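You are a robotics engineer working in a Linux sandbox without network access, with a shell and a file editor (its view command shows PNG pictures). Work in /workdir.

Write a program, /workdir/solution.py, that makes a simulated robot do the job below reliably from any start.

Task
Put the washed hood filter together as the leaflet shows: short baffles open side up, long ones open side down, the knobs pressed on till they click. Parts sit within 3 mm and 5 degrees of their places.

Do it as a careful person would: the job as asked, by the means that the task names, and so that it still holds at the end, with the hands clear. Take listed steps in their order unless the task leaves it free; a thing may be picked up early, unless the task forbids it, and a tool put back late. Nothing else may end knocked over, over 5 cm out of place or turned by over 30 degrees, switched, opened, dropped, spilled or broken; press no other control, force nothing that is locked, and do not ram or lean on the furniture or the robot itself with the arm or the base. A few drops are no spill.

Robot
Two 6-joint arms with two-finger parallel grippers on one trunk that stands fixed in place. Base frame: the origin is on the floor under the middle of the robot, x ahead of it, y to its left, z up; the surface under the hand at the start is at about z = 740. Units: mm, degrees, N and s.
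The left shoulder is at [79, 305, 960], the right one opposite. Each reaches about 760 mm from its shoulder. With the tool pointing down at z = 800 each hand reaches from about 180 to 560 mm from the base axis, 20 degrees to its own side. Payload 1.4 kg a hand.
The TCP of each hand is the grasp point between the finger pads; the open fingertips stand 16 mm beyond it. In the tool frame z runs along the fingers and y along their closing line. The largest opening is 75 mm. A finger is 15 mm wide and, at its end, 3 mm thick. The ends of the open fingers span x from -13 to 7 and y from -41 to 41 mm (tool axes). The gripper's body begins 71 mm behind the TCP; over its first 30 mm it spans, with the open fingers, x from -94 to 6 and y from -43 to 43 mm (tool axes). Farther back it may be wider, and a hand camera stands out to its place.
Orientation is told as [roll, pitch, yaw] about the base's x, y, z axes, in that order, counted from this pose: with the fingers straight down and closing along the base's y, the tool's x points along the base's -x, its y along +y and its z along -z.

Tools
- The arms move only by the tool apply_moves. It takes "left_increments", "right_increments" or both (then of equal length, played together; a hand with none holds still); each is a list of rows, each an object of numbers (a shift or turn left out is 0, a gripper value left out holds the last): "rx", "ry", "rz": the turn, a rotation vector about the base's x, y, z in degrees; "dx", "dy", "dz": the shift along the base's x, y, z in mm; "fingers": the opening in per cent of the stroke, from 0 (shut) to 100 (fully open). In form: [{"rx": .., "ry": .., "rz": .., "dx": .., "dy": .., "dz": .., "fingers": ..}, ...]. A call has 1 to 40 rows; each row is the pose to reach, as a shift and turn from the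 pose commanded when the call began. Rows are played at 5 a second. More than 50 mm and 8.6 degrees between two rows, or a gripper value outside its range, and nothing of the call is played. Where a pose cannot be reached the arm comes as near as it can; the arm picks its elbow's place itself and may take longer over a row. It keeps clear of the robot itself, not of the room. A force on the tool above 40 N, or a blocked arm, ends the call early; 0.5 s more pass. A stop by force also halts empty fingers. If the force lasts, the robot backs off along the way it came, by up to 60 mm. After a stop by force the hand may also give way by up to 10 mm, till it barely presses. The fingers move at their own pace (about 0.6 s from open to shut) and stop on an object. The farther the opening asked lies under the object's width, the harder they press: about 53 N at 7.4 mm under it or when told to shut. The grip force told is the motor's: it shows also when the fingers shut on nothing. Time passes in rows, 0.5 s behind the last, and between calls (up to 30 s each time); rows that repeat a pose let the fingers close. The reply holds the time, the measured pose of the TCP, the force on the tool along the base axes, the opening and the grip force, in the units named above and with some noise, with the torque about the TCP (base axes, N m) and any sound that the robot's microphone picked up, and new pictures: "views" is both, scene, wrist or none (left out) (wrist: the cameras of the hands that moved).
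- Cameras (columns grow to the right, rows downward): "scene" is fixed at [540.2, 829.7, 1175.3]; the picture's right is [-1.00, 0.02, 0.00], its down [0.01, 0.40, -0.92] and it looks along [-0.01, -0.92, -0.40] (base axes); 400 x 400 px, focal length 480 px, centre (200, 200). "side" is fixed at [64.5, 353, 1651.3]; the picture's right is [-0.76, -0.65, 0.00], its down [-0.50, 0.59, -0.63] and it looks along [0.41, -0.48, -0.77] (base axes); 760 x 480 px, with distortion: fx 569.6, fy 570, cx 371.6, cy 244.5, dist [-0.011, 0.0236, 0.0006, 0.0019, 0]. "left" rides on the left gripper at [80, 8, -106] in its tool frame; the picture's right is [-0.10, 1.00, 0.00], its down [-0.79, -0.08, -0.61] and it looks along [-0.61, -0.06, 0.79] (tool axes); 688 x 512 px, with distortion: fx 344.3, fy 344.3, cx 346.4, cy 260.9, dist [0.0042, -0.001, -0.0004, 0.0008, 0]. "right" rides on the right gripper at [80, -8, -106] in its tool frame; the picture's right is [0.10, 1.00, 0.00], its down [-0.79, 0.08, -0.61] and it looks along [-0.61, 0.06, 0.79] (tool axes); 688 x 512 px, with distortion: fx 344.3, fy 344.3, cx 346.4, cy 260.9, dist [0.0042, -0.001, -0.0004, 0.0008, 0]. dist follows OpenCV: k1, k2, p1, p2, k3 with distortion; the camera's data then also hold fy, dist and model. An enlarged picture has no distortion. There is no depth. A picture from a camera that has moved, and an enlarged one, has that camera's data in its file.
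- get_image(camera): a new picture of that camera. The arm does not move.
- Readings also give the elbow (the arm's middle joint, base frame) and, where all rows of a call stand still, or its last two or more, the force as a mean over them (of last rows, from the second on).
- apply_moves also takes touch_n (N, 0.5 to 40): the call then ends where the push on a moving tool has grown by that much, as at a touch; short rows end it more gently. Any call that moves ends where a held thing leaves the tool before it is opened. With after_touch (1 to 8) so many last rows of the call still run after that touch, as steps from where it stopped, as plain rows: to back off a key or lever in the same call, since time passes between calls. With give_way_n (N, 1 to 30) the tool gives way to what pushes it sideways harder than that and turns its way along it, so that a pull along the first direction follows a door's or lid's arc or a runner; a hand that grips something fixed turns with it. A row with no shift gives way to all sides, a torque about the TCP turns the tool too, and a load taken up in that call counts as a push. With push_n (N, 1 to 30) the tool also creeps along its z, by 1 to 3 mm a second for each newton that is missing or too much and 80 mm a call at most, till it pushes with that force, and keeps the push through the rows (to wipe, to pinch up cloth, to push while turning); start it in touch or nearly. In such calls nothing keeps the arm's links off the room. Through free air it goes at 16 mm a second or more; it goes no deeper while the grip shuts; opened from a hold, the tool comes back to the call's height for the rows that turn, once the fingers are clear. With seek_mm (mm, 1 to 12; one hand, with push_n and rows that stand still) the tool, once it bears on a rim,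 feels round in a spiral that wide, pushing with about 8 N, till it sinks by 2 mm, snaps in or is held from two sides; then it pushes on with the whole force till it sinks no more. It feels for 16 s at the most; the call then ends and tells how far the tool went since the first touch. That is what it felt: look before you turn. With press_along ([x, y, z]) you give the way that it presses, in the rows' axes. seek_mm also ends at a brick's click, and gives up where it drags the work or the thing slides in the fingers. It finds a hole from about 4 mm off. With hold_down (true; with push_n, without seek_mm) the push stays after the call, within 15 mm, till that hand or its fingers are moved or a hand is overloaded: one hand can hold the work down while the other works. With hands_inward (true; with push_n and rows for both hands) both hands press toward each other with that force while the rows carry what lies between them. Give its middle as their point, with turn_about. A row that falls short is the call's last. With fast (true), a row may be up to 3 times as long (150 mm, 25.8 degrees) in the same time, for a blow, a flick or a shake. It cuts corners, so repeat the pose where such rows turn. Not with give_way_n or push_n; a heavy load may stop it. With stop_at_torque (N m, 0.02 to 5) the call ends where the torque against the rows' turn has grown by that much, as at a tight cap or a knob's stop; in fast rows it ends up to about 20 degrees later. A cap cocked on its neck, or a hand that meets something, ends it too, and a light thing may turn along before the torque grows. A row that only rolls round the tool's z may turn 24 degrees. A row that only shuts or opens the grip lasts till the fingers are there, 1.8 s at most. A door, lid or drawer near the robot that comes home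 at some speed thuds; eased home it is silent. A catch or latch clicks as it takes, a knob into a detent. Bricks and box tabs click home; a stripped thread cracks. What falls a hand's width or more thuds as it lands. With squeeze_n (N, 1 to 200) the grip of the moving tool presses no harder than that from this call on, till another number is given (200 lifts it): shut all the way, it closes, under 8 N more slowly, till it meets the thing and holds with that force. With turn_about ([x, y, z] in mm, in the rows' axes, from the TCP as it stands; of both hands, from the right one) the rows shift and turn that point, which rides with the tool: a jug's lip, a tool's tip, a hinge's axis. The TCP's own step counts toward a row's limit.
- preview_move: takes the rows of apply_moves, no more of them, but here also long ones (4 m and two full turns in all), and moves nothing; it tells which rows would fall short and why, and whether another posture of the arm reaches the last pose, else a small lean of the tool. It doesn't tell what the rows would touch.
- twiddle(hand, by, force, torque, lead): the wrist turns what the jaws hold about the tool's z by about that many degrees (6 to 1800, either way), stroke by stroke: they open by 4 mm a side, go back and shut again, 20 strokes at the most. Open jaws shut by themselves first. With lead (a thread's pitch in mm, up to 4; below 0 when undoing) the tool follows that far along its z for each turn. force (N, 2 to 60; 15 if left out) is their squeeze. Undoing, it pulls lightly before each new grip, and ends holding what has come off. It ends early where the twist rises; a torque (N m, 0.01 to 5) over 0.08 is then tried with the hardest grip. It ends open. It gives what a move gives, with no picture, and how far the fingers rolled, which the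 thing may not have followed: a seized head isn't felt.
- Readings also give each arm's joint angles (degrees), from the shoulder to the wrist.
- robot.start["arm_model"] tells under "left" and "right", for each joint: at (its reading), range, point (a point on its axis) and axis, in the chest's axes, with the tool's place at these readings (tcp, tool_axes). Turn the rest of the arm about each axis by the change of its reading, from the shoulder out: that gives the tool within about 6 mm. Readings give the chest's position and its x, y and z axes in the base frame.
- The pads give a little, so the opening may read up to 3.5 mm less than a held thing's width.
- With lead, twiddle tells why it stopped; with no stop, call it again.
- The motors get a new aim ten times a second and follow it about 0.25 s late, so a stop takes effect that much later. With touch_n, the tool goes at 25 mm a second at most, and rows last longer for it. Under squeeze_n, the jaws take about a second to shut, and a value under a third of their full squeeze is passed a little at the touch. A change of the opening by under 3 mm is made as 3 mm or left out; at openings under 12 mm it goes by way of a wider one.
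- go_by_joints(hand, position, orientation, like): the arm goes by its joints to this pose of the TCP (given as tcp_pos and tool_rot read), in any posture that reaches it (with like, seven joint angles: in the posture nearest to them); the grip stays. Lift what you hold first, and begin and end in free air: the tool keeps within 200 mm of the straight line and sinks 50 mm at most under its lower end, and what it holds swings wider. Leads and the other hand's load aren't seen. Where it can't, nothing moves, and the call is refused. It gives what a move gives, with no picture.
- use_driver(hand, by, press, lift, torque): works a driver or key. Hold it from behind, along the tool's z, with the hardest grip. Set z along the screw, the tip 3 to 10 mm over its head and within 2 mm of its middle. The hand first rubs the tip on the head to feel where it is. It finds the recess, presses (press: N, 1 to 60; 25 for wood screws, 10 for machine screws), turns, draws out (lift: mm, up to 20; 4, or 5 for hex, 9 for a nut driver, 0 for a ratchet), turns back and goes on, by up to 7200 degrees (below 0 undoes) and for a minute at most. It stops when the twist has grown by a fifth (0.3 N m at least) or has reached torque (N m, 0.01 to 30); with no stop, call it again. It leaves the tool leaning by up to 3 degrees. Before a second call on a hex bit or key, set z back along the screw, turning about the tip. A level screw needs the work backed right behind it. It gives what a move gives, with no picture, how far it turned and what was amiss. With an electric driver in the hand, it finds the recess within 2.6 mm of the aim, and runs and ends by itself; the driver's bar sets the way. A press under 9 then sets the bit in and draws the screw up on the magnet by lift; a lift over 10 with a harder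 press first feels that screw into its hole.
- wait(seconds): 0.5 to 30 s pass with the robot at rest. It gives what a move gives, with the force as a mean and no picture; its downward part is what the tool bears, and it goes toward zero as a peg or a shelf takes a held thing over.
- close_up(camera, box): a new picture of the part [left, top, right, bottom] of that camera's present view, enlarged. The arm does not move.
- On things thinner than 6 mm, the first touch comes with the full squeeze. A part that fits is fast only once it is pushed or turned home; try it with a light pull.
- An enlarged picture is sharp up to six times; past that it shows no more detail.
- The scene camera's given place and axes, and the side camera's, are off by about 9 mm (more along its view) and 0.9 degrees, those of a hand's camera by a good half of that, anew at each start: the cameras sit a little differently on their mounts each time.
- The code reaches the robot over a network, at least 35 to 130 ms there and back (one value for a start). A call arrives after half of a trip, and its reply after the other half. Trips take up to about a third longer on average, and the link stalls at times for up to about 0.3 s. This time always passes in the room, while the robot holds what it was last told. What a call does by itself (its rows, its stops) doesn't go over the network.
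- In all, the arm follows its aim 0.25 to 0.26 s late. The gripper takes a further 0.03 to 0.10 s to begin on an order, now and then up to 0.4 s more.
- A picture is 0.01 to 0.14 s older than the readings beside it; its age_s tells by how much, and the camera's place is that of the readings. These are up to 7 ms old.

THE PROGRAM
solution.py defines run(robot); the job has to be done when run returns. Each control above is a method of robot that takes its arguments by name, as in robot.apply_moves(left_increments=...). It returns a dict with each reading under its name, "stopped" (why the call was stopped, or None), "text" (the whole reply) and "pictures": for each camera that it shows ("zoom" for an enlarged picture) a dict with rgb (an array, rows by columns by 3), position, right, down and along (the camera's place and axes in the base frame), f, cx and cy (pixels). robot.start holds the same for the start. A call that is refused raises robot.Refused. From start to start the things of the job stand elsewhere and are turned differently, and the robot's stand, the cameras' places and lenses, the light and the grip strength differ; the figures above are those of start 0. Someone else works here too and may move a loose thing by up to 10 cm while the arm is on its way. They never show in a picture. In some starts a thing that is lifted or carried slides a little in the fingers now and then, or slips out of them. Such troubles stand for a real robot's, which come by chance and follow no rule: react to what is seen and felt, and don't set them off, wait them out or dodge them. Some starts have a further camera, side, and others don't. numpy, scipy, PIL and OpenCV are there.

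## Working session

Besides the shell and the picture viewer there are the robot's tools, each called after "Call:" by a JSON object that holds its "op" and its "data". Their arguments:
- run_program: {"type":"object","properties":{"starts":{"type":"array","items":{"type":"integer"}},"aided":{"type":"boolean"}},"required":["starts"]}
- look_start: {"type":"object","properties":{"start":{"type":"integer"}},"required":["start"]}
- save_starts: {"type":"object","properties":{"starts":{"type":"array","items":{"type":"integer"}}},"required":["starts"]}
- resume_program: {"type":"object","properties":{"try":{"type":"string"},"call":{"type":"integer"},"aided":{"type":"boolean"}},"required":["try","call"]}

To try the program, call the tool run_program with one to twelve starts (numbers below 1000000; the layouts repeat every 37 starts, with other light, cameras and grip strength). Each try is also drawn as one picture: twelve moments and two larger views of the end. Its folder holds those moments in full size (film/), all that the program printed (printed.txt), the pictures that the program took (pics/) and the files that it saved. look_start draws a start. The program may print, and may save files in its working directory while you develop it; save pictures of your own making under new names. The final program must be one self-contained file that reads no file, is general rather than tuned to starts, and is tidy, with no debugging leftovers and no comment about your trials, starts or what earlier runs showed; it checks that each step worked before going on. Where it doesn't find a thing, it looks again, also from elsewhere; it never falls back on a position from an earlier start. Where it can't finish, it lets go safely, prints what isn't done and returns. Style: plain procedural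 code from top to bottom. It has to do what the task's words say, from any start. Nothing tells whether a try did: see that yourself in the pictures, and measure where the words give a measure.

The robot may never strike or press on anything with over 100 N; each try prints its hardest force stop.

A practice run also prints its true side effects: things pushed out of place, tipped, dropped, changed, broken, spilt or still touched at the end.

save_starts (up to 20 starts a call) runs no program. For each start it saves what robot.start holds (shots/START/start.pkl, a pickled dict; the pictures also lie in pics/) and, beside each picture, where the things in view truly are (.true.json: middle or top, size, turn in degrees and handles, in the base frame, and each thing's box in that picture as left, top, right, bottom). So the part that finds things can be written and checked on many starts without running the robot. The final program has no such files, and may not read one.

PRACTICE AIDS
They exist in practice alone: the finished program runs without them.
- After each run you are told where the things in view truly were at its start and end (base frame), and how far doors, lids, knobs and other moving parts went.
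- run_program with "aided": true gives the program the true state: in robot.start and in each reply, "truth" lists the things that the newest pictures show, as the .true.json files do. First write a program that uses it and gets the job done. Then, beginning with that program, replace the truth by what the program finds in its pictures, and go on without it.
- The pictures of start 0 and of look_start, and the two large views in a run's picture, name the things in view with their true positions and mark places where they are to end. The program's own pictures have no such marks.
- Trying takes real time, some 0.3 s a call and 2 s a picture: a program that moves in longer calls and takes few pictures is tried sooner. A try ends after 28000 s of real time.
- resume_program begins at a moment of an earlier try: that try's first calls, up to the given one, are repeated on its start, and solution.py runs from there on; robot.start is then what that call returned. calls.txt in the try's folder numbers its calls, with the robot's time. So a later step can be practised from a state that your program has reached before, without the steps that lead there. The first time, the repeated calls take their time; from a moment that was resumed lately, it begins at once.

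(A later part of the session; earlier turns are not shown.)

Call:
{"op": "run_program", "data": {"starts": [83,89,111,112,115,116,118,123], "aided": true}}

```text
start 83: the program ran to its end; ended at 1125 s after 527 calls; force stops 0; side effects: none; picture: runs/032_start83/film.png
truly, at the start (base frame, mm): filter frame middle [564.0, 42.0, 763.0], turned -90.0 degrees; short baffle middle [485.0, 417.0, 750.0], turned -3.0 degrees; short baffle middle [548.0, 417.0, 750.0], turned -5.0 degrees; short baffle middle [611.0, 408.0, 750.0], turned -3.0 degrees; short baffle middle [674.0, 408.0, 750.0], turned -5.0 degrees; short baffle middle [737.0, 400.0, 750.0], turned -3.0 degrees; long baffle middle [461.0, -301.0, 750.0], turned -13.0 degrees; long baffle middle [524.0, -310.0, 750.0], turned -11.0 degrees; long baffle middle [585.0, -327.0, 750.0], turned -13.0 degrees; long baffle middle [647.0, -335.0, 750.0], turned -11.0 degrees; clamp bar middle [350.0, 74.0, 762.0], turned -91.0 degrees; clamp bar middle [398.0, 73.0, 762.0], turned -91.0 degrees; black snap knob middle [417.0, -207.0, 754.0], turned -102.0 degrees; black snap knob middle [406.0, -260.0, 754.0], turned -102.0 degrees; black snap knob middle [395.0, -313.0, 754.0], turned -102.0 degrees; black snap knob middle [384.0, -365.0, 754.0], turned -102.0 degrees
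truly, at the end (base frame, mm): filter frame middle [565.0, 42.0, 763.0], turned -89.0 degrees; short baffle middle [565.0, -61.0, 754.0], turned -89.0 degrees; short baffle middle [566.0, -10.0, 754.0], turned -89.0 degrees; short baffle middle [565.0, 42.0, 754.0], turned -89.0 degrees; short baffle middle [564.0, 94.0, 754.0], turned -89.0 degrees; short baffle middle [563.0, 146.0, 754.0], turned -89.0 degrees; long baffle middle [564.0, 121.0, 760.0], turned -89.0 degrees; long baffle middle [564.0, 68.0, 760.0], turned -89.0 degrees; long baffle middle [565.0, 17.0, 760.0], turned -90.0 degrees; long baffle middle [565.0, -36.0, 760.0], turned -89.0 degrees; clamp bar middle [653.0, 44.0, 785.0], turned -90.0 degrees; clamp bar middle [476.0, 42.0, 785.0], turned 91.0 degrees; black snap knob middle [477.0, -90.0, 784.0], turned -86.0 degrees; black snap knob middle [654.0, -89.0, 784.0], turned -26.0 degrees; black snap knob middle [475.0, 174.0, 784.0], turned 3.0 degrees; black snap knob middle [652.0, 175.0, 784.0], turned -11.0 degrees
The filter is assembled.
res +++++++++++++++ calls 527 real 1646 in calls 916 cpu 428

start 89: the program ran to its end; ended at 625 s after 404 calls; force stops 0; side effects: none; picture: runs/032_start89/film.png
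truly, at the start (base frame, mm): filter frame middle [524.0, 114.0, 763.0], turned -88.0 degrees; short baffle middle [335.0, 435.0, 750.0], turned 5.0 degrees; short baffle middle [397.0, 443.0, 750.0], turned 3.0 degrees; short baffle middle [461.0, 443.0, 750.0], turned 5.0 degrees; short baffle middle [523.0, 451.0, 750.0], turned 3.0 degrees; short baffle middle [586.0, 452.0, 750.0], turned 5.0 degrees; long baffle middle [387.0, -265.0, 750.0], turned 9.0 degrees; long baffle middle [448.0, -250.0, 750.0], turned 11.0 degrees; long baffle middle [511.0, -242.0, 750.0], turned 9.0 degrees; long baffle middle [572.0, -227.0, 750.0], turned 11.0 degrees; clamp bar middle [297.0, 115.0, 762.0], turned -90.0 degrees; clamp bar middle [345.0, 115.0, 762.0], turned -90.0 degrees; black snap knob middle [310.0, -194.0, 754.0], turned -80.0 degrees; black snap knob middle [320.0, -247.0, 754.0], turned -80.0 degrees; black snap knob middle [329.0, -301.0, 754.0], turned -80.0 degrees; black snap knob middle [339.0, -354.0, 754.0], turned -80.0 degrees
truly, at the end (base frame, mm): filter frame middle [525.0, 113.0, 763.0], turned -88.0 degrees; short baffle middle [529.0, 9.0, 754.0], turned -88.0 degrees; short baffle middle [527.0, 61.0, 754.0], turned -88.0 degrees; short baffle middle [525.0, 113.0, 754.0], turned -88.0 degrees; short baffle middle [523.0, 166.0, 754.0], turned -88.0 degrees; short baffle middle [522.0, 217.0, 754.0], turned 92.0 degrees; long baffle middle [522.0, 191.0, 760.0], turned 92.0 degrees; long baffle middle [524.0, 140.0, 760.0], turned 92.0 degrees; long baffle middle [526.0, 88.0, 760.0], turned 92.0 degrees; long baffle middle [527.0, 36.0, 760.0], turned 92.0 degrees; clamp bar middle [614.0, 116.0, 785.0], turned -88.0 degrees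; clamp bar middle [436.0, 110.0, 785.0], turned -88.0 degrees; black snap knob middle [609.0, 248.0, 784.0], turned -34.0 degrees; black snap knob middle [432.0, 243.0, 784.0], turned -77.0 degrees; black snap knob middle [617.0, -16.0, 784.0], turned 12.0 degrees; black snap knob middle [441.0, -21.0, 784.0], turned 12.0 degrees
The filter is assembled.
res +++++++++++++++ calls 404 real 940 in calls 658 cpu 105

start 111: the program ran to its end; ended at 923 s after 507 calls; force stops 0; side effects: none; picture: runs/032_start111/film.png
truly, at the start (base frame, mm): filter frame middle [577.0, -62.0, 763.0], turned -90.0 degrees; short baffle middle [380.0, 278.0, 750.0], turned 2.0 degrees; short baffle middle [443.0, 284.0, 750.0], turned 0.0 degrees; short baffle middle [506.0, 281.0, 750.0], turned 2.0 degrees; short baffle middle [569.0, 287.0, 750.0], turned 0.0 degrees; short baffle middle [632.0, 284.0, 750.0], turned 2.0 degrees; long baffle middle [448.0, -390.0, 750.0], turned -13.0 degrees; long baffle middle [510.0, -400.0, 750.0], turned -11.0 degrees; long baffle middle [571.0, -417.0, 750.0], turned -13.0 degrees; long baffle middle [634.0, -426.0, 750.0], turned -11.0 degrees; clamp bar middle [356.0, -54.0, 762.0], turned -85.0 degrees; clamp bar middle [404.0, -50.0, 762.0], turned -85.0 degrees; black snap knob middle [404.0, -296.0, 754.0], turned -102.0 degrees; black snap knob middle [392.0, -349.0, 754.0], turned -102.0 degrees; black snap knob middle [381.0, -402.0, 754.0], turned -102.0 degrees; black snap knob middle [370.0, -454.0, 754.0], turned -102.0 degrees
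truly, at the end (base frame, mm): filter frame middle [577.0, -62.0, 763.0], turned -90.0 degrees; short baffle middle [578.0, -166.0, 754.0], turned -90.0 degrees; short baffle middle [577.0, -114.0, 754.0], turned 90.0 degrees; short baffle middle [577.0, -62.0, 754.0], turned 90.0 degrees; short baffle middle [578.0, -9.0, 754.0], turned 90.0 degrees; short baffle middle [577.0, 41.0, 754.0], turned 90.0 degrees; long baffle middle [577.0, 16.0, 760.0], turned -90.0 degrees; long baffle middle [577.0, -36.0, 760.0], turned 90.0 degrees; long baffle middle [578.0, -88.0, 760.0], turned -90.0 degrees; long baffle middle [576.0, -139.0, 760.0], turned 90.0 degrees; clamp bar middle [666.0, -61.0, 785.0], turned -90.0 degrees; clamp bar middle [489.0, -62.0, 785.0], turned -90.0 degrees; black snap knob middle [489.0, -194.0, 784.0], turned -88.0 degrees; black snap knob middle [666.0, -194.0, 784.0], turned -132.0 degrees; black snap knob middle [489.0, 70.0, 784.0], turned -76.0 degrees; black snap knob middle [666.0, 70.0, 784.0], turned -73.0 degrees
The filter is assembled.
res ++++++++++++++++ calls 507 real 1367 in calls 820 cpu 282

start 112: the program ran to its end; ended at 932 s after 526 calls; force stops 0; side effects: none; picture: runs/032_start112/film.png
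truly, at the start (base frame, mm): filter frame middle [614.0, -60.0, 763.0], turned -90.0 degrees; short baffle middle [424.0, 283.0, 750.0], turned -2.0 degrees; short baffle middle [487.0, 283.0, 750.0], turned -4.0 degrees; short baffle middle [550.0, 275.0, 750.0], turned -2.0 degrees; short baffle middle [613.0, 276.0, 750.0], turned -4.0 degrees; short baffle middle [675.0, 268.0, 750.0], turned -2.0 degrees; long baffle middle [488.0, -382.0, 750.0], turned -2.0 degrees; long baffle middle [551.0, -379.0, 750.0], turned 0.0 degrees; long baffle middle [614.0, -384.0, 750.0], turned -2.0 degrees; long baffle middle [677.0, -381.0, 750.0], turned 0.0 degrees; clamp bar middle [405.0, -47.0, 762.0], turned -92.0 degrees; clamp bar middle [453.0, -49.0, 762.0], turned -92.0 degrees; black snap knob middle [427.0, -298.0, 754.0], turned -91.0 degrees; black snap knob middle [426.0, -352.0, 754.0], turned -91.0 degrees; black snap knob middle [425.0, -406.0, 754.0], turned -91.0 degrees; black snap knob middle [424.0, -460.0, 754.0], turned -91.0 degrees
truly, at the end (base frame, mm): filter frame middle [614.0, -60.0, 763.0], turned -89.0 degrees; short baffle middle [615.0, -164.0, 754.0], turned -90.0 degrees; short baffle middle [615.0, -112.0, 754.0], turned -89.0 degrees; short baffle middle [614.0, -60.0, 754.0], turned -89.0 degrees; short baffle middle [614.0, -8.0, 754.0], turned -89.0 degrees; short baffle middle [613.0, 45.0, 754.0], turned 91.0 degrees; long baffle middle [613.0, 19.0, 760.0], turned 91.0 degrees; long baffle middle [615.0, -34.0, 760.0], turned 90.0 degrees; long baffle middle [614.0, -85.0, 760.0], turned 91.0 degrees; long baffle middle [615.0, -138.0, 760.0], turned 91.0 degrees; clamp bar middle [703.0, -60.0, 785.0], turned -89.0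 degrees; clamp bar middle [526.0, -61.0, 785.0], turned -90.0 degrees; black snap knob middle [527.0, -193.0, 784.0], turned -74.0 degrees; black snap knob middle [704.0, -191.0, 784.0], turned -15.0 degrees; black snap knob middle [525.0, 71.0, 784.0], turned 0.0 degrees; black snap knob middle [702.0, 73.0, 784.0], turned -29.0 degrees
The filter is assembled.
res +++++++++++++++ calls 526 real 1382 in calls 814 cpu 280

start 115: the program ran to its end; ended at 811 s after 489 calls; force stops 0; side effects: none; picture: runs/032_start115/film.png
truly, at the start (base frame, mm): filter frame middle [525.0, -35.0, 763.0], turned -90.0 degrees; short baffle middle [390.0, 302.0, 750.0], turned 4.0 degrees; short baffle middle [453.0, 309.0, 750.0], turned 2.0 degrees; short baffle middle [516.0, 308.0, 750.0], turned 4.0 degrees; short baffle middle [579.0, 314.0, 750.0], turned 2.0 degrees; short baffle middle [642.0, 313.0, 750.0], turned 4.0 degrees; long baffle middle [424.0, -375.0, 750.0], turned -5.0 degrees; long baffle middle [487.0, -375.0, 750.0], turned -3.0 degrees; long baffle middle [550.0, -384.0, 750.0], turned -5.0 degrees; long baffle middle [613.0, -385.0, 750.0], turned -3.0 degrees; clamp bar middle [299.0, -54.0, 762.0], turned -88.0 degrees; clamp bar middle [347.0, -52.0, 762.0], turned -88.0 degrees; black snap knob middle [368.0, -287.0, 754.0], turned -94.0 degrees; black snap knob middle [364.0, -341.0, 754.0], turned -94.0 degrees; black snap knob middle [360.0, -395.0, 754.0], turned -94.0 degrees; black snap knob middle [355.0, -449.0, 754.0], turned -94.0 degrees
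truly, at the end (base frame, mm): filter frame middle [525.0, -35.0, 763.0], turned -90.0 degrees; short baffle middle [525.0, -140.0, 754.0], turned 90.0 degrees; short baffle middle [526.0, -88.0, 754.0], turned 90.0 degrees; short baffle middle [525.0, -36.0, 754.0], turned 90.0 degrees; short baffle middle [526.0, 17.0, 754.0], turned -90.0 degrees; short baffle middle [525.0, 69.0, 754.0], turned 90.0 degrees; long baffle middle [525.0, 43.0, 760.0], turned 90.0 degrees; long baffle middle [525.0, -9.0, 760.0], turned 90.0 degrees; long baffle middle [525.0, -62.0, 760.0], turned 90.0 degrees; long baffle middle [525.0, -113.0, 760.0], turned 90.0 degrees; clamp bar middle [614.0, -35.0, 785.0], turned -90.0 degrees; clamp bar middle [437.0, -35.0, 785.0], turned -90.0 degrees; black snap knob middle [437.0, -167.0, 784.0], turned -78.0 degrees; black snap knob middle [614.0, -167.0, 784.0], turned -124.0 degrees; black snap knob middle [437.0, 97.0, 784.0], turned -78.0 degrees; black snap knob middle [614.0, 97.0, 784.0], turned -19.0 degrees
The filter is assembled.
res +++++++++++++++ calls 489 real 1214 in calls 764 cpu 200

start 116: the program ran to its end; ended at 799 s after 444 calls; force stops 0; side effects: none; picture: runs/032_start116/film.png
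truly, at the start (base frame, mm): filter frame middle [598.0, 8.0, 763.0], turned -89.0 degrees; short baffle middle [445.0, 352.0, 750.0], turned 1.0 degrees; short baffle middle [508.0, 357.0, 750.0], turned -1.0 degrees; short baffle middle [571.0, 353.0, 750.0], turned 1.0 degrees; short baffle middle [634.0, 358.0, 750.0], turned -1.0 degrees; short baffle middle [697.0, 354.0, 750.0], turned 1.0 degrees; long baffle middle [446.0, -359.0, 750.0], turned -16.0 degrees; long baffle middle [508.0, -371.0, 750.0], turned -14.0 degrees; long baffle middle [568.0, -391.0, 750.0], turned -16.0 degrees; long baffle middle [630.0, -403.0, 750.0], turned -14.0 degrees; clamp bar middle [364.0, 35.0, 762.0], turned -84.0 degrees; clamp bar middle [412.0, 40.0, 762.0], turned -84.0 degrees; black snap knob middle [407.0, -262.0, 754.0], turned -105.0 degrees; black snap knob middle [393.0, -314.0, 754.0], turned -105.0 degrees; black snap knob middle [379.0, -366.0, 754.0], turned -105.0 degrees; black snap knob middle [365.0, -419.0, 754.0], turned -105.0 degrees
truly, at the end (base frame, mm): filter frame middle [598.0, 9.0, 763.0], turned -89.0 degrees; short baffle middle [601.0, -95.0, 754.0], turned -89.0 degrees; short baffle middle [598.0, -44.0, 754.0], turned -89.0 degrees; short baffle middle [597.0, 8.0, 754.0], turned -89.0 degrees; short baffle middle [596.0, 60.0, 754.0], turned -89.0 degrees; short baffle middle [595.0, 113.0, 754.0], turned -89.0 degrees; long baffle middle [596.0, 86.0, 760.0], turned -89.0 degrees; long baffle middle [597.0, 34.0, 760.0], turned -89.0 degrees; long baffle middle [598.0, -17.0, 760.0], turned -89.0 degrees; long baffle middle [599.0, -69.0, 760.0], turned -89.0 degrees; clamp bar middle [687.0, 10.0, 785.0], turned -89.0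 degrees; clamp bar middle [509.0, 6.0, 785.0], turned -89.0 degrees; black snap knob middle [512.0, -125.0, 784.0], turned -90.0 degrees; black snap knob middle [689.0, -122.0, 784.0], turned -150.0 degrees; black snap knob middle [507.0, 139.0, 784.0], turned -104.0 degrees; black snap knob middle [684.0, 142.0, 784.0], turned -73.0 degrees
The filter is assembled.
res +++++++++++++++ calls 444 real 1159 in calls 707 cpu 217

start 118: the program ran to its end; ended at 900 s after 507 calls; force stops 0; side effects: none; picture: runs/032_start118/film.png
truly, at the start (base frame, mm): filter frame middle [592.0, 51.0, 763.0], turned -101.0 degrees; short baffle middle [386.0, 398.0, 750.0], turned 6.0 degrees; short baffle middle [448.0, 407.0, 750.0], turned 4.0 degrees; short baffle middle [511.0, 409.0, 750.0], turned 6.0 degrees; short baffle middle [574.0, 418.0, 750.0], turned 4.0 degrees; short baffle middle [637.0, 420.0, 750.0], turned 6.0 degrees; long baffle middle [433.0, -319.0, 750.0], turned 2.0 degrees; long baffle middle [495.0, -311.0, 750.0], turned 4.0 degrees; long baffle middle [558.0, -312.0, 750.0], turned 2.0 degrees; long baffle middle [621.0, -304.0, 750.0], turned 4.0 degrees; clamp bar middle [350.0, 39.0, 762.0], turned -88.0 degrees; clamp bar middle [398.0, 41.0, 762.0], turned -88.0 degrees; black snap knob middle [365.0, -240.0, 754.0], turned -87.0 degrees; black snap knob middle [368.0, -293.0, 754.0], turned -87.0 degrees; black snap knob middle [371.0, -347.0, 754.0], turned -87.0 degrees; black snap knob middle [374.0, -401.0, 754.0], turned -87.0 degrees
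truly, at the end (base frame, mm): filter frame middle [592.0, 51.0, 763.0], turned -101.0 degrees; short baffle middle [572.0, -51.0, 754.0], turned -101.0 degrees; short baffle middle [583.0, 0.0, 754.0], turned -101.0 degrees; short baffle middle [592.0, 51.0, 754.0], turned -101.0 degrees; short baffle middle [603.0, 102.0, 754.0], turned 79.0 degrees; short baffle middle [613.0, 153.0, 754.0], turned -101.0 degrees; long baffle middle [607.0, 128.0, 760.0], turned 79.0 degrees; long baffle middle [597.0, 77.0, 760.0], turned 79.0 degrees; long baffle middle [588.0, 25.0, 760.0], turned 80.0 degrees; long baffle middle [579.0, -25.0, 760.0], turned 79.0 degrees; clamp bar middle [679.0, 34.0, 785.0], turned -101.0 degrees; clamp bar middle [506.0, 68.0, 785.0], turned -101.0 degrees; black snap knob middle [704.0, 164.0, 784.0], turned -53.0 degrees; black snap knob middle [530.0, 197.0, 784.0], turned -36.0 degrees; black snap knob middle [654.0, -95.0, 784.0], turned -112.0 degrees; black snap knob middle [481.0, -62.0, 784.0], turned -37.0 degrees
The filter is assembled.
res +++++++++++++++ calls 507 real 1324 in calls 785 cpu 270

start 123: the program ran to its end; ended at 849 s after 497 calls; force stops 0; side effects: none; picture: runs/032_start123/film.png
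truly, at the start (base frame, mm): filter frame middle [548.0, 109.0, 763.0], turned -91.0 degrees; short baffle middle [363.0, 441.0, 750.0], turned 1.0 degrees; short baffle middle [426.0, 445.0, 750.0], turned -1.0 degrees; short baffle middle [489.0, 441.0, 750.0], turned 1.0 degrees; short baffle middle [552.0, 444.0, 750.0], turned -1.0 degrees; short baffle middle [615.0, 440.0, 750.0], turned 1.0 degrees; long baffle middle [388.0, -248.0, 750.0], turned -6.0 degrees; long baffle middle [451.0, -250.0, 750.0], turned -4.0 degrees; long baffle middle [513.0, -260.0, 750.0], turned -6.0 degrees; long baffle middle [576.0, -261.0, 750.0], turned -4.0 degrees; clamp bar middle [307.0, 118.0, 762.0], turned -85.0 degrees; clamp bar middle [355.0, 122.0, 762.0], turned -85.0 degrees; black snap knob middle [332.0, -160.0, 754.0], turned -95.0 degrees; black snap knob middle [327.0, -214.0, 754.0], turned -95.0 degrees; black snap knob middle [323.0, -268.0, 754.0], turned -95.0 degrees; black snap knob middle [318.0, -322.0, 754.0], turned -95.0 degrees
truly, at the end (base frame, mm): filter frame middle [548.0, 109.0, 763.0], turned -91.0 degrees; short baffle middle [547.0, 6.0, 754.0], turned -91.0 degrees; short baffle middle [547.0, 57.0, 754.0], turned -90.0 degrees; short baffle middle [549.0, 109.0, 754.0], turned -91.0 degrees; short baffle middle [549.0, 161.0, 754.0], turned -90.0 degrees; short baffle middle [549.0, 213.0, 754.0], turned -91.0 degrees; long baffle middle [548.0, 187.0, 760.0], turned 89.0 degrees; long baffle middle [549.0, 136.0, 760.0], turned -91.0 degrees; long baffle middle [548.0, 83.0, 760.0], turned -91.0 degrees; long baffle middle [547.0, 31.0, 760.0], turned -91.0 degrees; clamp bar middle [637.0, 108.0, 785.0], turned -91.0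 degrees; clamp bar middle [460.0, 110.0, 785.0], turned -91.0 degrees; black snap knob middle [458.0, -22.0, 784.0], turned -95.0 degrees; black snap knob middle [635.0, -24.0, 784.0], turned -140.0 degrees; black snap knob middle [461.0, 242.0, 784.0], turned -50.0 degrees; black snap knob middle [638.0, 240.0, 784.0], turned -65.0 degrees
The filter is assembled.
res +++++++++++++++ calls 497 real 1332 in calls 796 cpu 252
```

```bash
cd /workdir && for d in runs/032_start*; do echo "== $d"; grep -E "pressed False|picked False|lined False|lowered False|SEARCH [^f]|STOP|TEXT [^h]|drag|INJECT|REVIEW.*False" $d/trace.txt | cut -c1-170 | head -20; done
```

```text
== runs/032_start111
 128    lined False [ 3.7 -2.8  5.4 -0.6 -0.8  0.1] sd [0.9 0.5 0.8 0.5 0.6 0.4]
 142  drag left short3 at [647.1 279.7 744. ] by [-99.9  -3.3  -0. ] price 6.6
 154  SEARCH short3 near [546.4 278.4 743.4]
 228  drag right long7 at [ 578.3 -422.   744.1] by [-38.8   9.6  -0. ] price 5.5
 238  SEARCH long7 near [ 534.8 -411.5  743.8]
 262  drag right long6 at [ 639.8 -431.8  744. ] by [-97.8  20.7  -0. ] price 6.6
 274  SEARCH long6 near [ 539.3 -410.   743.8]
 364 REVIEW bar False [ 0.7 -0.3  1. ]
 364  SEARCH bar10 near [500.8 -63.  763.1]
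 434   picked False w=42.4
 434  SEARCH knob14 near [ 388.2 -403.8  744. ]
== runs/032_start112
  26  SEARCH long9 near [ 556.4 -374.1  744.1]
 141  drag left short2 at [606.5 285.9 744. ] by [-69.9   4.   -0. ] price 6.3
 153  SEARCH short2 near [532.7 291.4 744. ]
 175  drag left short5 at [667.9 280.  744. ] by [-100.     2.1   -0. ] price 7.7
 187  SEARCH short5 near [567.2 283.2 743.8]
 254  drag right long8 at [ 617.1 -374.7  744.1] by [-100.    2.   -0.] price 6.6
 268  SEARCH long8 near [ 516.  -370.9  743.8]
 288  drag right long9 at [ 679.  -370.9  744. ] by [-130.    -1.8   -0. ] price 7.9
 303  SEARCH long9 near [ 549.3 -372.1  743.8]
 367    lowered False [ 8.9  1.4 13.9] F=[-2.3, -1.6, -2.1]
 385    lowered False [ 5.6  1.9 15.3] F=[12.9, 6.5, -4.4]
== runs/032_start115
  89    lowered False [ 5.4 -4.  21.5] F=[-5.9, 6.2, -0.7]
  93    lined False [-0.6  1.7 -0.1  0.5  0.3  0.3] sd [1.4 0.8 1.6 1.  2.1 0.7]
 159  drag left short5 at [623.5 324.6 744. ] by [-39.8  -3.5  -0. ] price 5.0
 171  SEARCH short5 near [587.9 320.8 744. ]
 261  drag right long9 at [ 610.2 -375.5  744. ] by [-70.    2.6  -0. ] price 5.6
 270  SEARCH long9 near [ 537.  -374.1  743.9]
 326    lowered False [ 5.4 -3.1  9. ] F=[3.9, -2.1, -1.7]
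== runs/032_start116
 106  drag left short1 at [640.4 358.1 744. ] by [-70.    0.9  -0. ] price 6.2
 118  SEARCH short1 near [571.5 359.8 743.8]
 141  drag left short3 at [702.7 354.8 743.9] by [-170.    -2.9   -0. ] price 8.4
 157  SEARCH short3 near [534.1 352.3 744. ]
 239  drag right long9 at [ 631.7 -403.9  744. ] by [-96.8  25.   -0. ] price 6.2
 250  SEARCH long9 near [ 532.7 -379.6  743.9]
== runs/032_start118
  29   picked False w=21.6
  29  SEARCH short1 near [383.5 402.3 744.1]
  98    STOP stopped in row 6 (left hand): the held thing left the tool; the commanded pose is now the measured one
  98  SEARCH short4 near [574.  411.9 803.7]
 119  drag left short2 at [631.9 426.5 744. ] by [-99.4 -10.9  -0. ] price 6.3
 129  SEARCH short2 near [529.1 413.7 743.6]
 182    STOP stopped in row 6 (right hand): the held thing left the tool; the commanded pose is now the measured one
 182  SEARCH long6 near [ 450.4 -296.6  807.9]
 301  drag right long8 at [ 617.2 -297.6  744. ] by [-69.8  -5.3  -0. ] price 6.0
 314  SEARCH long8 near [ 545.2 -304.2  744. ]
== runs/032_start123
  61   picked False w=21.9
  61  SEARCH short3 near [480.5 446.4 744. ]
  95    STOP stopped in row 6 (left hand): the held thing left the tool; the commanded pose is now the measured one
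  95  SEARCH short4 near [553.2 419.4 805.3]
 118  drag left short5 at [604.8 447.7 744. ] by [-70.  -2.  -0.] price 5.1
 130  SEARCH short5 near [532.5 446.1 743.7]
 323    TEXT left hand out of reach, approached as far as the arm can: row 1 (row 1: the arm would meet the other arm; short by 18.0 mm and 0.0 degrees)
 326    lined False [  10.3 -646.6  -40.8    0.6    1.1  -30.1] sd [2.9 1.1 2.8 1.3 3.  0. ]
 327    TEXT left hand out of reach, approached as far as the arm can: row 1 (row 1: the arm would meet the other arm; short by 31.0 mm and 1.0 degrees)
 328    TEXT right hand out of reach, approached as far as the arm can: row 3 (row 3: the arm would meet the other arm; short by 26.0 mm and 2.0 degrees)
 330    TEXT left hand out of reach, approached as far as the arm can: row 1 (row 1: the arm would meet the other arm; short by 23.0 mm and 0.0 degrees)
 331    TEXT right hand out of reach, approached as far as the arm can: row 3 (row 3: the arm would meet the other arm; short by 28.0 mm and 1.0 degrees)
 333    TEXT left hand out of reach, approached as far as the arm can: row 1 (row 1: the arm would meet the other arm; short by 22.0 mm and 0.0 degrees)
 334    TEXT right hand out of reach, approached as far as the arm can: row 3 (row 3: the arm would meet the other arm; short by 26.0 mm and 1.0 degrees)
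 336    TEXT left hand out of reach, approached as far as the arm can: row 1 (row 1: the arm would meet the other arm; short by 22.0 mm and 0.0 degrees)
 339    TEXT left hand out of reach, approached as far as the arm can: row 2 (row 2: the arm would meet the other arm; short by 11.0 mm and 0.0 degrees)
 340    TEXT right hand out of reach, approached as far as the arm can: row 13 (row 13: the arm would meet the other arm; short by 10.0 mm and 1.0 degrees)
 342    TEXT right hand out of reach, approached as far as the arm can: row 3 (row 3: the arm would meet the other arm; short by 32.0 mm and 1.0 degrees)
 343    TEXT left hand out of reach, approached as far as the arm can: row 9 (row 9: the arm would meet the other arm; short by 31.0 mm and 1.0 degrees)
 346    lined False [  73.7 -538.    46.2   -2.2    3.9  -24.8] sd [2.9 1.1 2.8 1.3 3.  0. ]
== runs/032_start83
  77  drag left short2 at [612.3 407.7 744. ] by [-39.9   2.1  -0. ] price 4.9
  86  SEARCH short2 near [576.5 411.5 743.7]
 107  drag left short1 at [674.  407.1 744. ] by [-99.7   8.1  -0. ] price 6.0
 119  SEARCH short1 near [577.1 415.9 743.9]
 143  drag left short3 at [736.2 397.8 744.1] by [-169.9    5.2   -0. ] price 11.7
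 158  SEARCH short3 near [568.  403.4 743.8]
 264  drag right long9 at [ 646.6 -337.9  744. ] by [-98.2  18.8  -0. ] price 6.3
 276  SEARCH long9 near [ 544.3 -319.5  744. ]
 328    STOP stopped in row 5 (left hand): the held thing left the tool; the commanded pose is now the measured one
 328  SEARCH bar10 near [397.4  71.1 827.9]
 332  SEARCH bar10 near [375.4  71.9 763.5]
 336  SEARCH bar10 near [375.5  72.3 763.4]
 354  SEARCH bar10 near [390.8  73.1 751.2]
 384    lowered False [ 6.1 -3.6 10. ] F=[1.5, -1.4, -1.2]
== runs/032_start89
 294    pressed False [-12.4   2.8   7.9] F=[-1.5, -0.6, -3.1]
 312    pressed False [-5.8 -0.  11.2] F=[-1.0, -0.1, -3.5]
 326    pressed False [-6.   3.   9.5] F=[-2.5, -0.8, -1.2]
 343    pressed False [-19.1   2.6   3.4] F=[1.1, -1.5, 0.1]
```

```bash
cd /workdir && awk 'length>120{print FILENAME":"FNR": "length}' src/*.py; cat dev/ed.py; cat dev/extra.py; sed -n 1,200p dev/wrap.py
```

```text
src/b_vision.py:247: 121
src/b_w_find.py:32: 121
src/b_w_find.py:48: 121
src/c_motion.py:217: 122
src/c_motion.py:220: 123
src/c_motion.py:236: 128
src/c_motion.py:287: 121
src/c_motion.py:321: 121
src/d_job.py:25: 124
src/d_job.py:26: 123
src/d_job.py:53: 126
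src/d_job.py:113: 128
src/d_job.py:149: 124
A,B,C,D=['/workdir/src/'+x for x in('a_geometry.py','b_vision.py','c_motion.py','d_job.py')]
W='/workdir/dev/wrap.py'
def sub(f,a,b):
    s=open(f).read(); assert s.count(a)>=1,(f,a); open(f,'w').write(s.replace(a,b))
def cut(f,a,b,new):
    s=open(f).read(); i=s.index(a); j=s.index(b,i) if b else len(s); open(f,'w').write(s[:i]+new+s[j:])
F='/workdir/src/b_w_find.py'
DROP={}; SEED=1
_search=search
def search(job,thing,near,*a):
    job.searches=getattr(job,'searches',0)+1
    if job.searches>30: raise SystemError('too many searches')
    job.views=0
    r=_search(job,thing,near,*a); job.views=-999
    return r
_look_at=look_at
def look_at(job,*a,**k):
    job.views=getattr(job,'views',-999)+1
    if job.views>14: raise SystemError('search too long')
    return _look_at(job,*a,**k)
"""dev wrapper: logs calls, tracks and plans"""
import sys, pickle, time, traceback, numpy as np, cv2
np.set_printoptions(precision=1,suppress=True,linewidth=200)
class Proxy:
    def __init__(s,robot,log):
        s.r=robot; s.start=robot.start; s.Refused=robot.Refused; s.log=log; s.n=0; s.keep('start',{},robot.start)
    def keep(s,name,kw,r):
        d=dict(r); d['pictures']={c:{**p,'rgb':cv2.imencode('.png',p['rgb'],[cv2.IMWRITE_PNG_COMPRESSION,1])[1]} for c,p in (r.get('pictures') or {}).items() if c in('left','right','zoom')}
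        s.log['calls'].append((name,kw,d))
    def __getattr__(s,name):
        def f(**kw):
            if s.n>s.log.get('cap',900): raise SystemError('call cap')
            t0=time.time(); cutk=None
            if name=='apply_moves' and s.log.get('drop') is not None:
                (key,rows),=kw.items(); u=s.log.pop('drop'); cutk=int(min(len(rows),4+u*(len(rows)-2))); w=s.log['calls'][-1][2][key.split('_')[0]+'_width']
                kw={key:[dict(x,fingers=(w+22)/.75) if i>=cutk-2 else x for i,x in enumerate(rows[:cutk])]}; s.r.apply_moves(**kw); s.log['say'](f"   INJECT row {cutk} of {len(rows)}"); kw={key:[{'fingers':0}]}
            r=getattr(s.r,name)(**kw)
            if cutk: r=dict(r,stopped='injected: the held thing left the tool')
            s.log.setdefault('dt',[]).append((name,time.time()-t0,r.get('t'))); s.n+=1; s.keep(name,kw,r)
            if r.get('stopped'): s.log['say'](f"   STOP {r['stopped']}")
            for l in r.get('text','').splitlines():
                if not l.startswith(('stops so far','stopped in','left_','right_','chest','t:','taken','left joints','right joints')) and l.strip(): s.log['say']('   TEXT '+l[:260]); continue
                if 'sound' in l.lower() or 'click' in l.lower() or 'thud' in l.lower(): s.log['say']('   HEARD '+l[:150])
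            return r
        return f
def instrument(m,log,robot):
    say=log['say']; G={}
    def wrap(name,before=None,after=None):
        f=getattr(m,name,None)
        if f is None: return
        def g(*a,**k):
            if before: before(*a,**k)
            r=f(*a,**k)
            if after: after(r,*a,**k)
            return r
        setattr(m,name,g)
    nm=lambda job,t:f"{t.kind}{[i for i,x in enumerate(job.things) if x is t][0]}"
    wrap('begin',after=lambda r,*a:log.__setitem__('job',r))
    wrap('fit',after=lambda r,shot,form,T,prior,screens=():G.update(fit=(r,T,prior,screens)))
    def tr(r,job,shot,thing,found=None,*a,**k):
        f,T,prior,scr=G['fit']; f=found or f; d=m.between(T,f.pose)
        log['tracks'].append(dict(call=robot.n,kind=thing.kind,name=nm(job,thing),T0=T,T=f.pose,score=f.score,ok=r,prior=prior,cov=f.covariance,held=thing.holder if thing.holder in m.HANDS else None,hand=shot.hand,scr=[(s,p,g) for s,p,g in scr],world=m.where(job,thing),frame=job.frame.pose,state=job.state.copy()))
        if f.score>0 or thing is not job.frame: say(f"     #{len(log['tracks'])-1} {shot.hand[0]} {nm(job,thing)}{'*' if thing.holder in m.HANDS else ''} {'ok' if r else 'NO'} {f.score:.2f} {d if found is None else 'new'}")
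    wrap('track',after=tr)
    def snap(r,job,hand): log.setdefault('snaps',{})[robot.n]=pickle.dumps(dict(things=[{k:v for k,v in vars(t).items() if k!='form'} for t in job.things],state=job.state,cov=np.float32(job.covariance) if any(t.lost for t in job.things) else None))
    wrap('photo',after=snap)
    def st(r,job,hand,T,*a,**k): say(f"    settle n={robot.n-G['n']} {m.between(T,m.tool(job,hand))[:3]@T[:3,:3].T}")
    wrap('settle',lambda *a,**k:G.update(n=robot.n),st)
    def gdesc(g): return f"g={g[:3,3]} z={g[:3,2]*10}"
    inframe=lambda job,t:m.between(job.frame.pose,m.where(job,t))
    wrap('pick',lambda job,t,p:say(f" pick {p.hand} {nm(job,t)} at {m.where(job,t)[:3,3]} up={m.where(job,t)[2,2]:.2f} {gdesc(p.grasp)} price {p.price:.1f}"),lambda r,job,t,p:say(f"  picked {r} w={job.reply[p.hand+'_width']}"))
    for n in('put_in','put_by'): wrap(n,lambda job,t,p,*a,n=n:say(f" {n} {nm(job,t)} to {(a[0] if a else p.goal)[:3,3]}"),lambda r,job,t,p,*a:say(f"  put {inframe(job,t)} lost={t.lost} holder={t.holder}"))
    def lu(r,job,t,p,goal,h,*a): say(f"   lined {r} "+str(m.between(m.raised(job.frame.pose@goal,h),m.where(job,t)))+" sd "+str(np.sqrt(np.diag(job.covariance)[t.slot])))
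    wrap('line_up',after=lu)
    rnd=np.random.default_rng(int(abs(robot.start['left_tcp_pos'][0])*10)+getattr(m,'SEED',0))
    def inj(r,job,t,p):
        if r and G.get('dropped') is not t and rnd.random()<getattr(m,'DROP',{}).get(t.kind,0): log['drop']=rnd.random()**.7; G['dropped']=t
    wrap('pick',after=inj)
    off=lambda job,hand,T:(m.tool(job,hand)-T)[:3,3]
    wrap('lower',after=lambda r,job,hand,T,*a:say(f"   lowered {r} {off(job,hand,T)} F={job.reply[hand+'_wrist_force']}"))
    wrap('press_on',after=lambda r,job,hand,T,*a:say(f"   pressed {r} {off(job,hand,T)} F={job.reply[hand+'_wrist_force']}"))
    def mv(r,job,hand,P,opening=None,force=None):
        if force is not None: say(f"    force {np.array(force)} at {m.tool(job,hand)[:3,3]} off {off(job,hand,P[-1])} F={job.reply[hand+'_wrist_force']}")
        elif np.max(np.abs(job.arms[hand].trim))>1.75: say(f"    TRIM {hand} {job.arms[hand].trim}")
    wrap('move',after=mv)
    def wr(r,job,t,T):
        if np.abs(r-T).max()>.01: say(f"    TILT {m.between(T,r)}")
    wrap('within_reach',after=wr)
    wrap('drag',lambda job,t,p:say(f" drag {p.hand} {nm(job,t)} at {t.pose[:3,3]} by {p.pull} price {p.price:.1f}"))
    wrap('search',lambda job,t,near,*a:say(f" SEARCH {nm(job,t)} near {near}"),lambda r,job,t,*a:say(f"  FOUND {r} {m.between(np.eye(4),m.where(job,t)) if r else ''}"))
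    wrap('fill',lambda job,k,P,*a:say(f"FILL {k} {P[:3,3]} t={job.reply['t']:.0f}"),lambda r,*a:log['res'].append(bool(r)))
    wrap('review',after=lambda r,job,k:say(f"REVIEW {k} {r} "+' '.join(str(m.between(t.place,t.pose)[:3]) for t in job.things if t.kind==k and t.place is not None)))
    wrap('survey',after=lambda r,job:say(f"SURVEY {len(r)} "+' '.join(f"{t.kind[0]}{t.pose[:2,3].round()}" for t in m.known(job))))
def go(m,robot,entry=None):
    log=dict(calls=[],tracks=[],res=[]); out=open('trace.txt','w',buffering=1); t0=time.time()
    px=None
    log['say']=lambda s:print(f"{px.n if px else 0:4d} {s}",file=out)
    px=Proxy(robot,log); instrument(m,log,px)
    try: (entry or m.run)(px)
    except Exception: log['say'](traceback.format_exc()); print(traceback.format_exc()[-600:])
    finally:
        print('res',''.join('+' if r else '-' for r in log['res']),'calls',px.n,'real',round(time.time()-t0),'in calls',round(sum(d[1] for d in log.get('dt',[]))),'cpu',round(time.process_time())); log.pop('say'); job=log.pop('job',None)
        if job is not None: job.robot=None; job.reply=None; log['job']=job
        pickle.dump(log,open('log.pkl','wb'))
```

```bash
cd /workdir && awk '$1>=300 && $1<=395' runs/032_start123/trace.txt | cut -c1-200
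```

```text
 301      #197 l frame0 ok 0.66 [ 0.6  1.5 -0.6  0.1 -0.1  0.1]
 301      #198 r frame0 ok 0.57 [ 0.   0.4 -0.9 -0.1 -0.1  0.1]
 301      #199 l bar11* ok 0.60 [-0.4  0.1  1.5  0.  -0.7  0. ]
 301      #200 r bar11* ok 0.61 [ 1.3  1.5 -1.1  0.8  0.5 -0.3]
 303     settle n=2 [-0.3  1.1 -1.3]
 305      #201 l frame0 ok 0.64 [ 0.2  0.7  0.7 -0.2 -0.2  0.1]
 305      #202 r frame0 ok 0.59 [ 0.4  0.7 -0.4 -0.1 -0.1  0.1]
 305      #203 l bar11* ok 0.60 [-1.  -0.1  1.3 -0.1 -0.  -0.1]
 305      #204 r bar11* ok 0.61 [ 0.5  0.5 -0.8  0.7 -0.  -0.1]
 305    lined True [-0.8 -0.6  0.8 -0.3  0.1  0.1] sd [0.4 0.1 0.4 0.2 0.2 0.1]
 306    lowered True [ 0.2 -1.7  1. ] F=[-2.5, 1.6, -0.5]
 309      #205 r frame0 ok 0.58 [ 1.   0.4 -0.6 -0.1 -0.2  0. ]
 309      #206 r bar11 ok 0.62 [-1.7  2.7  0.   4.1  0.2  0.2]
 310   put [-87.3   0.1  23.6   2.7  -2.7 -89.9] lost=False holder=frame
 312      #207 l frame0 ok 0.69 [-0.2  1.9 -1.1  0.1 -0.1  0.3]
 312      #208 l bar10 ok 0.66 [ 0.   1.  -1.1 -0.4  0.6  0.4]
 312      #209 l bar11 ok 0.64 [ 0.7  1.  -3.6  1.3 -1.3 -0.4]
 312 REVIEW bar True [-0.1 -1.4  0.7] [-0.3 -1.8 -0.1]
 312 FILL knob [ 88.7 132.2  28.2] t=600
 312  pick left knob14 at [ 319.9 -317.8  744. ] up=1.00 g=[-2.6  4.6 18.6] z=[ 3.8 -6.5 -6.6] price 2.3
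 314      #211 l knob14 ok 0.75 [ 0.2 -3.3  0.8  0.7  0.5 -0. ]
 317     settle n=3 [-0.2  1.6 -2. ]
 318      #213 l knob14 ok 0.74 [1.4 0.9 1.1 0.8 0.6 0. ]
 321     settle n=3 [-1.3 -1.2  0. ]
 322   picked True w=20.4
 322  put_in knob14 to [ 88.7 132.2  28.2]
 323    TEXT left hand out of reach, approached as far as the arm can: row 1 (row 1: the arm would meet the other arm; short by 18.0 mm and 0.0 degrees)
 326    lined False [  10.3 -646.6  -40.8    0.6    1.1  -30.1] sd [2.9 1.1 2.8 1.3 3.  0. ]
 326  SEARCH frame0 near [544.4 116.5 743.3]
 327    TEXT left hand out of reach, approached as far as the arm can: row 1 (row 1: the arm would meet the other arm; short by 31.0 mm and 1.0 degrees)
 328    TEXT right hand out of reach, approached as far as the arm can: row 3 (row 3: the arm would meet the other arm; short by 26.0 mm and 2.0 degrees)
 330    TEXT left hand out of reach, approached as far as the arm can: row 1 (row 1: the arm would meet the other arm; short by 23.0 mm and 0.0 degrees)
 331    TEXT right hand out of reach, approached as far as the arm can: row 3 (row 3: the arm would meet the other arm; short by 28.0 mm and 1.0 degrees)
 333    TEXT left hand out of reach, approached as far as the arm can: row 1 (row 1: the arm would meet the other arm; short by 22.0 mm and 0.0 degrees)
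 334    TEXT right hand out of reach, approached as far as the arm can: row 3 (row 3: the arm would meet the other arm; short by 26.0 mm and 1.0 degrees)
 336    TEXT left hand out of reach, approached as far as the arm can: row 1 (row 1: the arm would meet the other arm; short by 22.0 mm and 0.0 degrees)
 339    TEXT left hand out of reach, approached as far as the arm can: row 2 (row 2: the arm would meet the other arm; short by 11.0 mm and 0.0 degrees)
 340    TEXT right hand out of reach, approached as far as the arm can: row 13 (row 13: the arm would meet the other arm; short by 10.0 mm and 1.0 degrees)
 341      #217 r frame0 ok 0.57 new
 341   FOUND True [543.7 116.5 747.6  -0.   -3.7   0.1]
 342    TEXT right hand out of reach, approached as far as the arm can: row 3 (row 3: the arm would meet the other arm; short by 32.0 mm and 1.0 degrees)
 343    TEXT left hand out of reach, approached as far as the arm can: row 9 (row 9: the arm would meet the other arm; short by 31.0 mm and 1.0 degrees)
 346    lined False [  73.7 -538.    46.2   -2.2    3.9  -24.8] sd [2.9 1.1 2.8 1.3 3.  0. ]
 346  SEARCH frame0 near [543.7 116.5 747.6]
 347    TEXT left hand out of reach, approached as far as the arm can: row 3 (row 3: the arm would meet the other arm; short by 31.0 mm and 2.0 degrees)
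 348    TEXT right hand out of reach, approached as far as the arm can: row 4 (row 4: the arm would meet the other arm; short by 4.0 mm and 1.0 degrees)
 349      #221 r frame0 ok 0.57 new
 349   FOUND True [546.  117.  744.1   0.1  -2.6   0.3]
 350    TEXT right hand out of reach, approached as far as the arm can: row 4 (row 4: the arm would meet the other arm; short by 26.0 mm and 1.0 degrees)
 351    TEXT left hand out of reach, approached as far as the arm can: row 3 (row 3: the arm would meet the other arm; short by 31.0 mm and 1.0 degrees)
 354    lined False [  71.1 -539.3   51.5   -1.6    2.8  -25. ] sd [2.9 1.1 2.8 1.3 3.  0. ]
 354  SEARCH frame0 near [546.  117.  744.1]
 355    TEXT left hand out of reach, approached as far as the arm can: row 3 (row 3: the arm would meet the other arm; short by 31.0 mm and 2.0 degrees)
 356    TEXT right hand out of reach, approached as far as the arm can: row 6 (row 6: the arm would meet the other arm; short by 10.0 mm and 2.0 degrees)
 357      #225 r frame0 ok 0.56 new
 357   FOUND True [544.1 116.5 743.   -0.3  -0.3  -0.1]
 358    TEXT right hand out of reach, approached as far as the arm can: row 7 (row 7: the arm would meet the other arm; short by 26.0 mm and 1.0 degrees)
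 359    TEXT left hand out of reach, approached as far as the arm can: row 3 (row 3: the arm would meet the other arm; short by 31.0 mm and 1.0 degrees)
 362    lined False [  74.3 -540.1   49.5    0.2    1.   -24.6] sd [2.9 1.1 2.8 1.3 3.  0. ]
 362  SEARCH frame0 near [544.1 116.5 743. ]
 363    TEXT left hand out of reach, approached as far as the arm can: row 3 (row 3: the arm would meet the other arm; short by 9.0 mm and 1.0 degrees)
 364    TEXT right hand out of reach, approached as far as the arm can: row 3 (row 3: the arm would meet the other arm; short by 7.0 mm and 1.0 degrees)
 365      #229 r frame0 ok 0.56 new
 365   FOUND True [543.4 116.8 741.7   0.2   0.7   0.2]
 366    TEXT right hand out of reach, approached as far as the arm can: row 3 (row 3: the arm would meet the other arm; short by 6.0 mm and 0.0 degrees)
 367    TEXT left hand out of reach, approached as far as the arm can: row 3 (row 3: the arm would meet the other arm; short by 30.0 mm and 1.0 degrees)
 370    lined False [  74.8 -522.5   57.1    0.7    0.4  -23.5] sd [2.9 1.1 2.8 1.3 3.  0. ]
 370  SEARCH frame0 near [543.4 116.8 741.7]
 371    TEXT left hand out of reach, approached as far as the arm can: row 3 (row 3: the arm would meet the other arm; short by 27.0 mm and 2.0 degrees)
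 372    TEXT right hand out of reach, approached as far as the arm can: row 3 (row 3: the arm would meet the other arm; short by 4.0 mm and 0.0 degrees)
 373      #233 r frame0 ok 0.58 new
 373   FOUND True [543.7 117.4 742.6   0.3   0.6   0.3]
 374    TEXT right hand out of reach, approached as far as the arm can: row 3 (row 3: the arm would meet the other arm; short by 4.0 mm and 0.0 degrees)
 375    TEXT left hand out of reach, approached as far as the arm can: row 3 (row 3: the arm would meet the other arm; short by 28.0 mm and 1.0 degrees)
 378    lined False [  75.6 -519.6   59.1    0.7    0.2  -23.6] sd [2.9 1.1 2.8 1.3 3.  0. ]
 378  SEARCH frame0 near [543.7 117.4 742.6]
 379    TEXT left hand out of reach, approached as far as the arm can: row 3 (row 3: the arm would meet the other arm; short by 34.0 mm and 2.0 degrees)
 380    TEXT right hand out of reach, approached as far as the arm can: row 4 (row 4: the arm would meet the other arm; short by 25.0 mm and 2.0 degrees)
 381      #237 r frame0 ok 0.57 new
 381   FOUND True [544.  117.1 742.8   0.2   0.6   0.2]
 382    TEXT right hand out of reach, approached as far as the arm can: row 3 (row 3: the arm would meet the other arm; short by 7.0 mm and 0.0 degrees)
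 382   put [-105.3 -355.3  100.6    0.9    0.   -53.4] lost=False holder=left
 382  put_by knob14 to [ 319.9 -317.8  744. ]
 383    TEXT right hand out of reach, approached as far as the arm can: row 3 (row 3: the arm would meet the other arm; short by 25.0 mm and 1.0 degrees)
 385      #239 l knob14* ok 0.64 [-0.1 -0.   0.  -0.1  1.   0. ]
 386    lowered True [ 0.6 -0.2  1.2] F=[0.5, -1.9, 0.5]
 389      #241 l knob14 ok 0.79 [ 3.2  0.3 -0.7  0.3  0.9  0. ]
 389   put [-224.5 -436.     0.2    0.6   -0.2  -60.2] lost=False holder=None
 389  pick left knob14 at [ 320.6 -319.3  743.8] up=1.00 g=[-5.3 -0.  18.6] z=[ 7.5 -0.  -6.6] price 2.5
 392      #243 l knob14 ok 0.76 [-0.5  1.6 -0.8 -0.1  0.5  0. ]
 393     settle n=1 [-0.5 -0.6  1. ]
 394      #245 l knob14 ok 0.73 [ 0.6  1.1  0.5 -0.2  1.4  0. ]
 395     settle n=1 [-0.6  0.6 -0.3]
```

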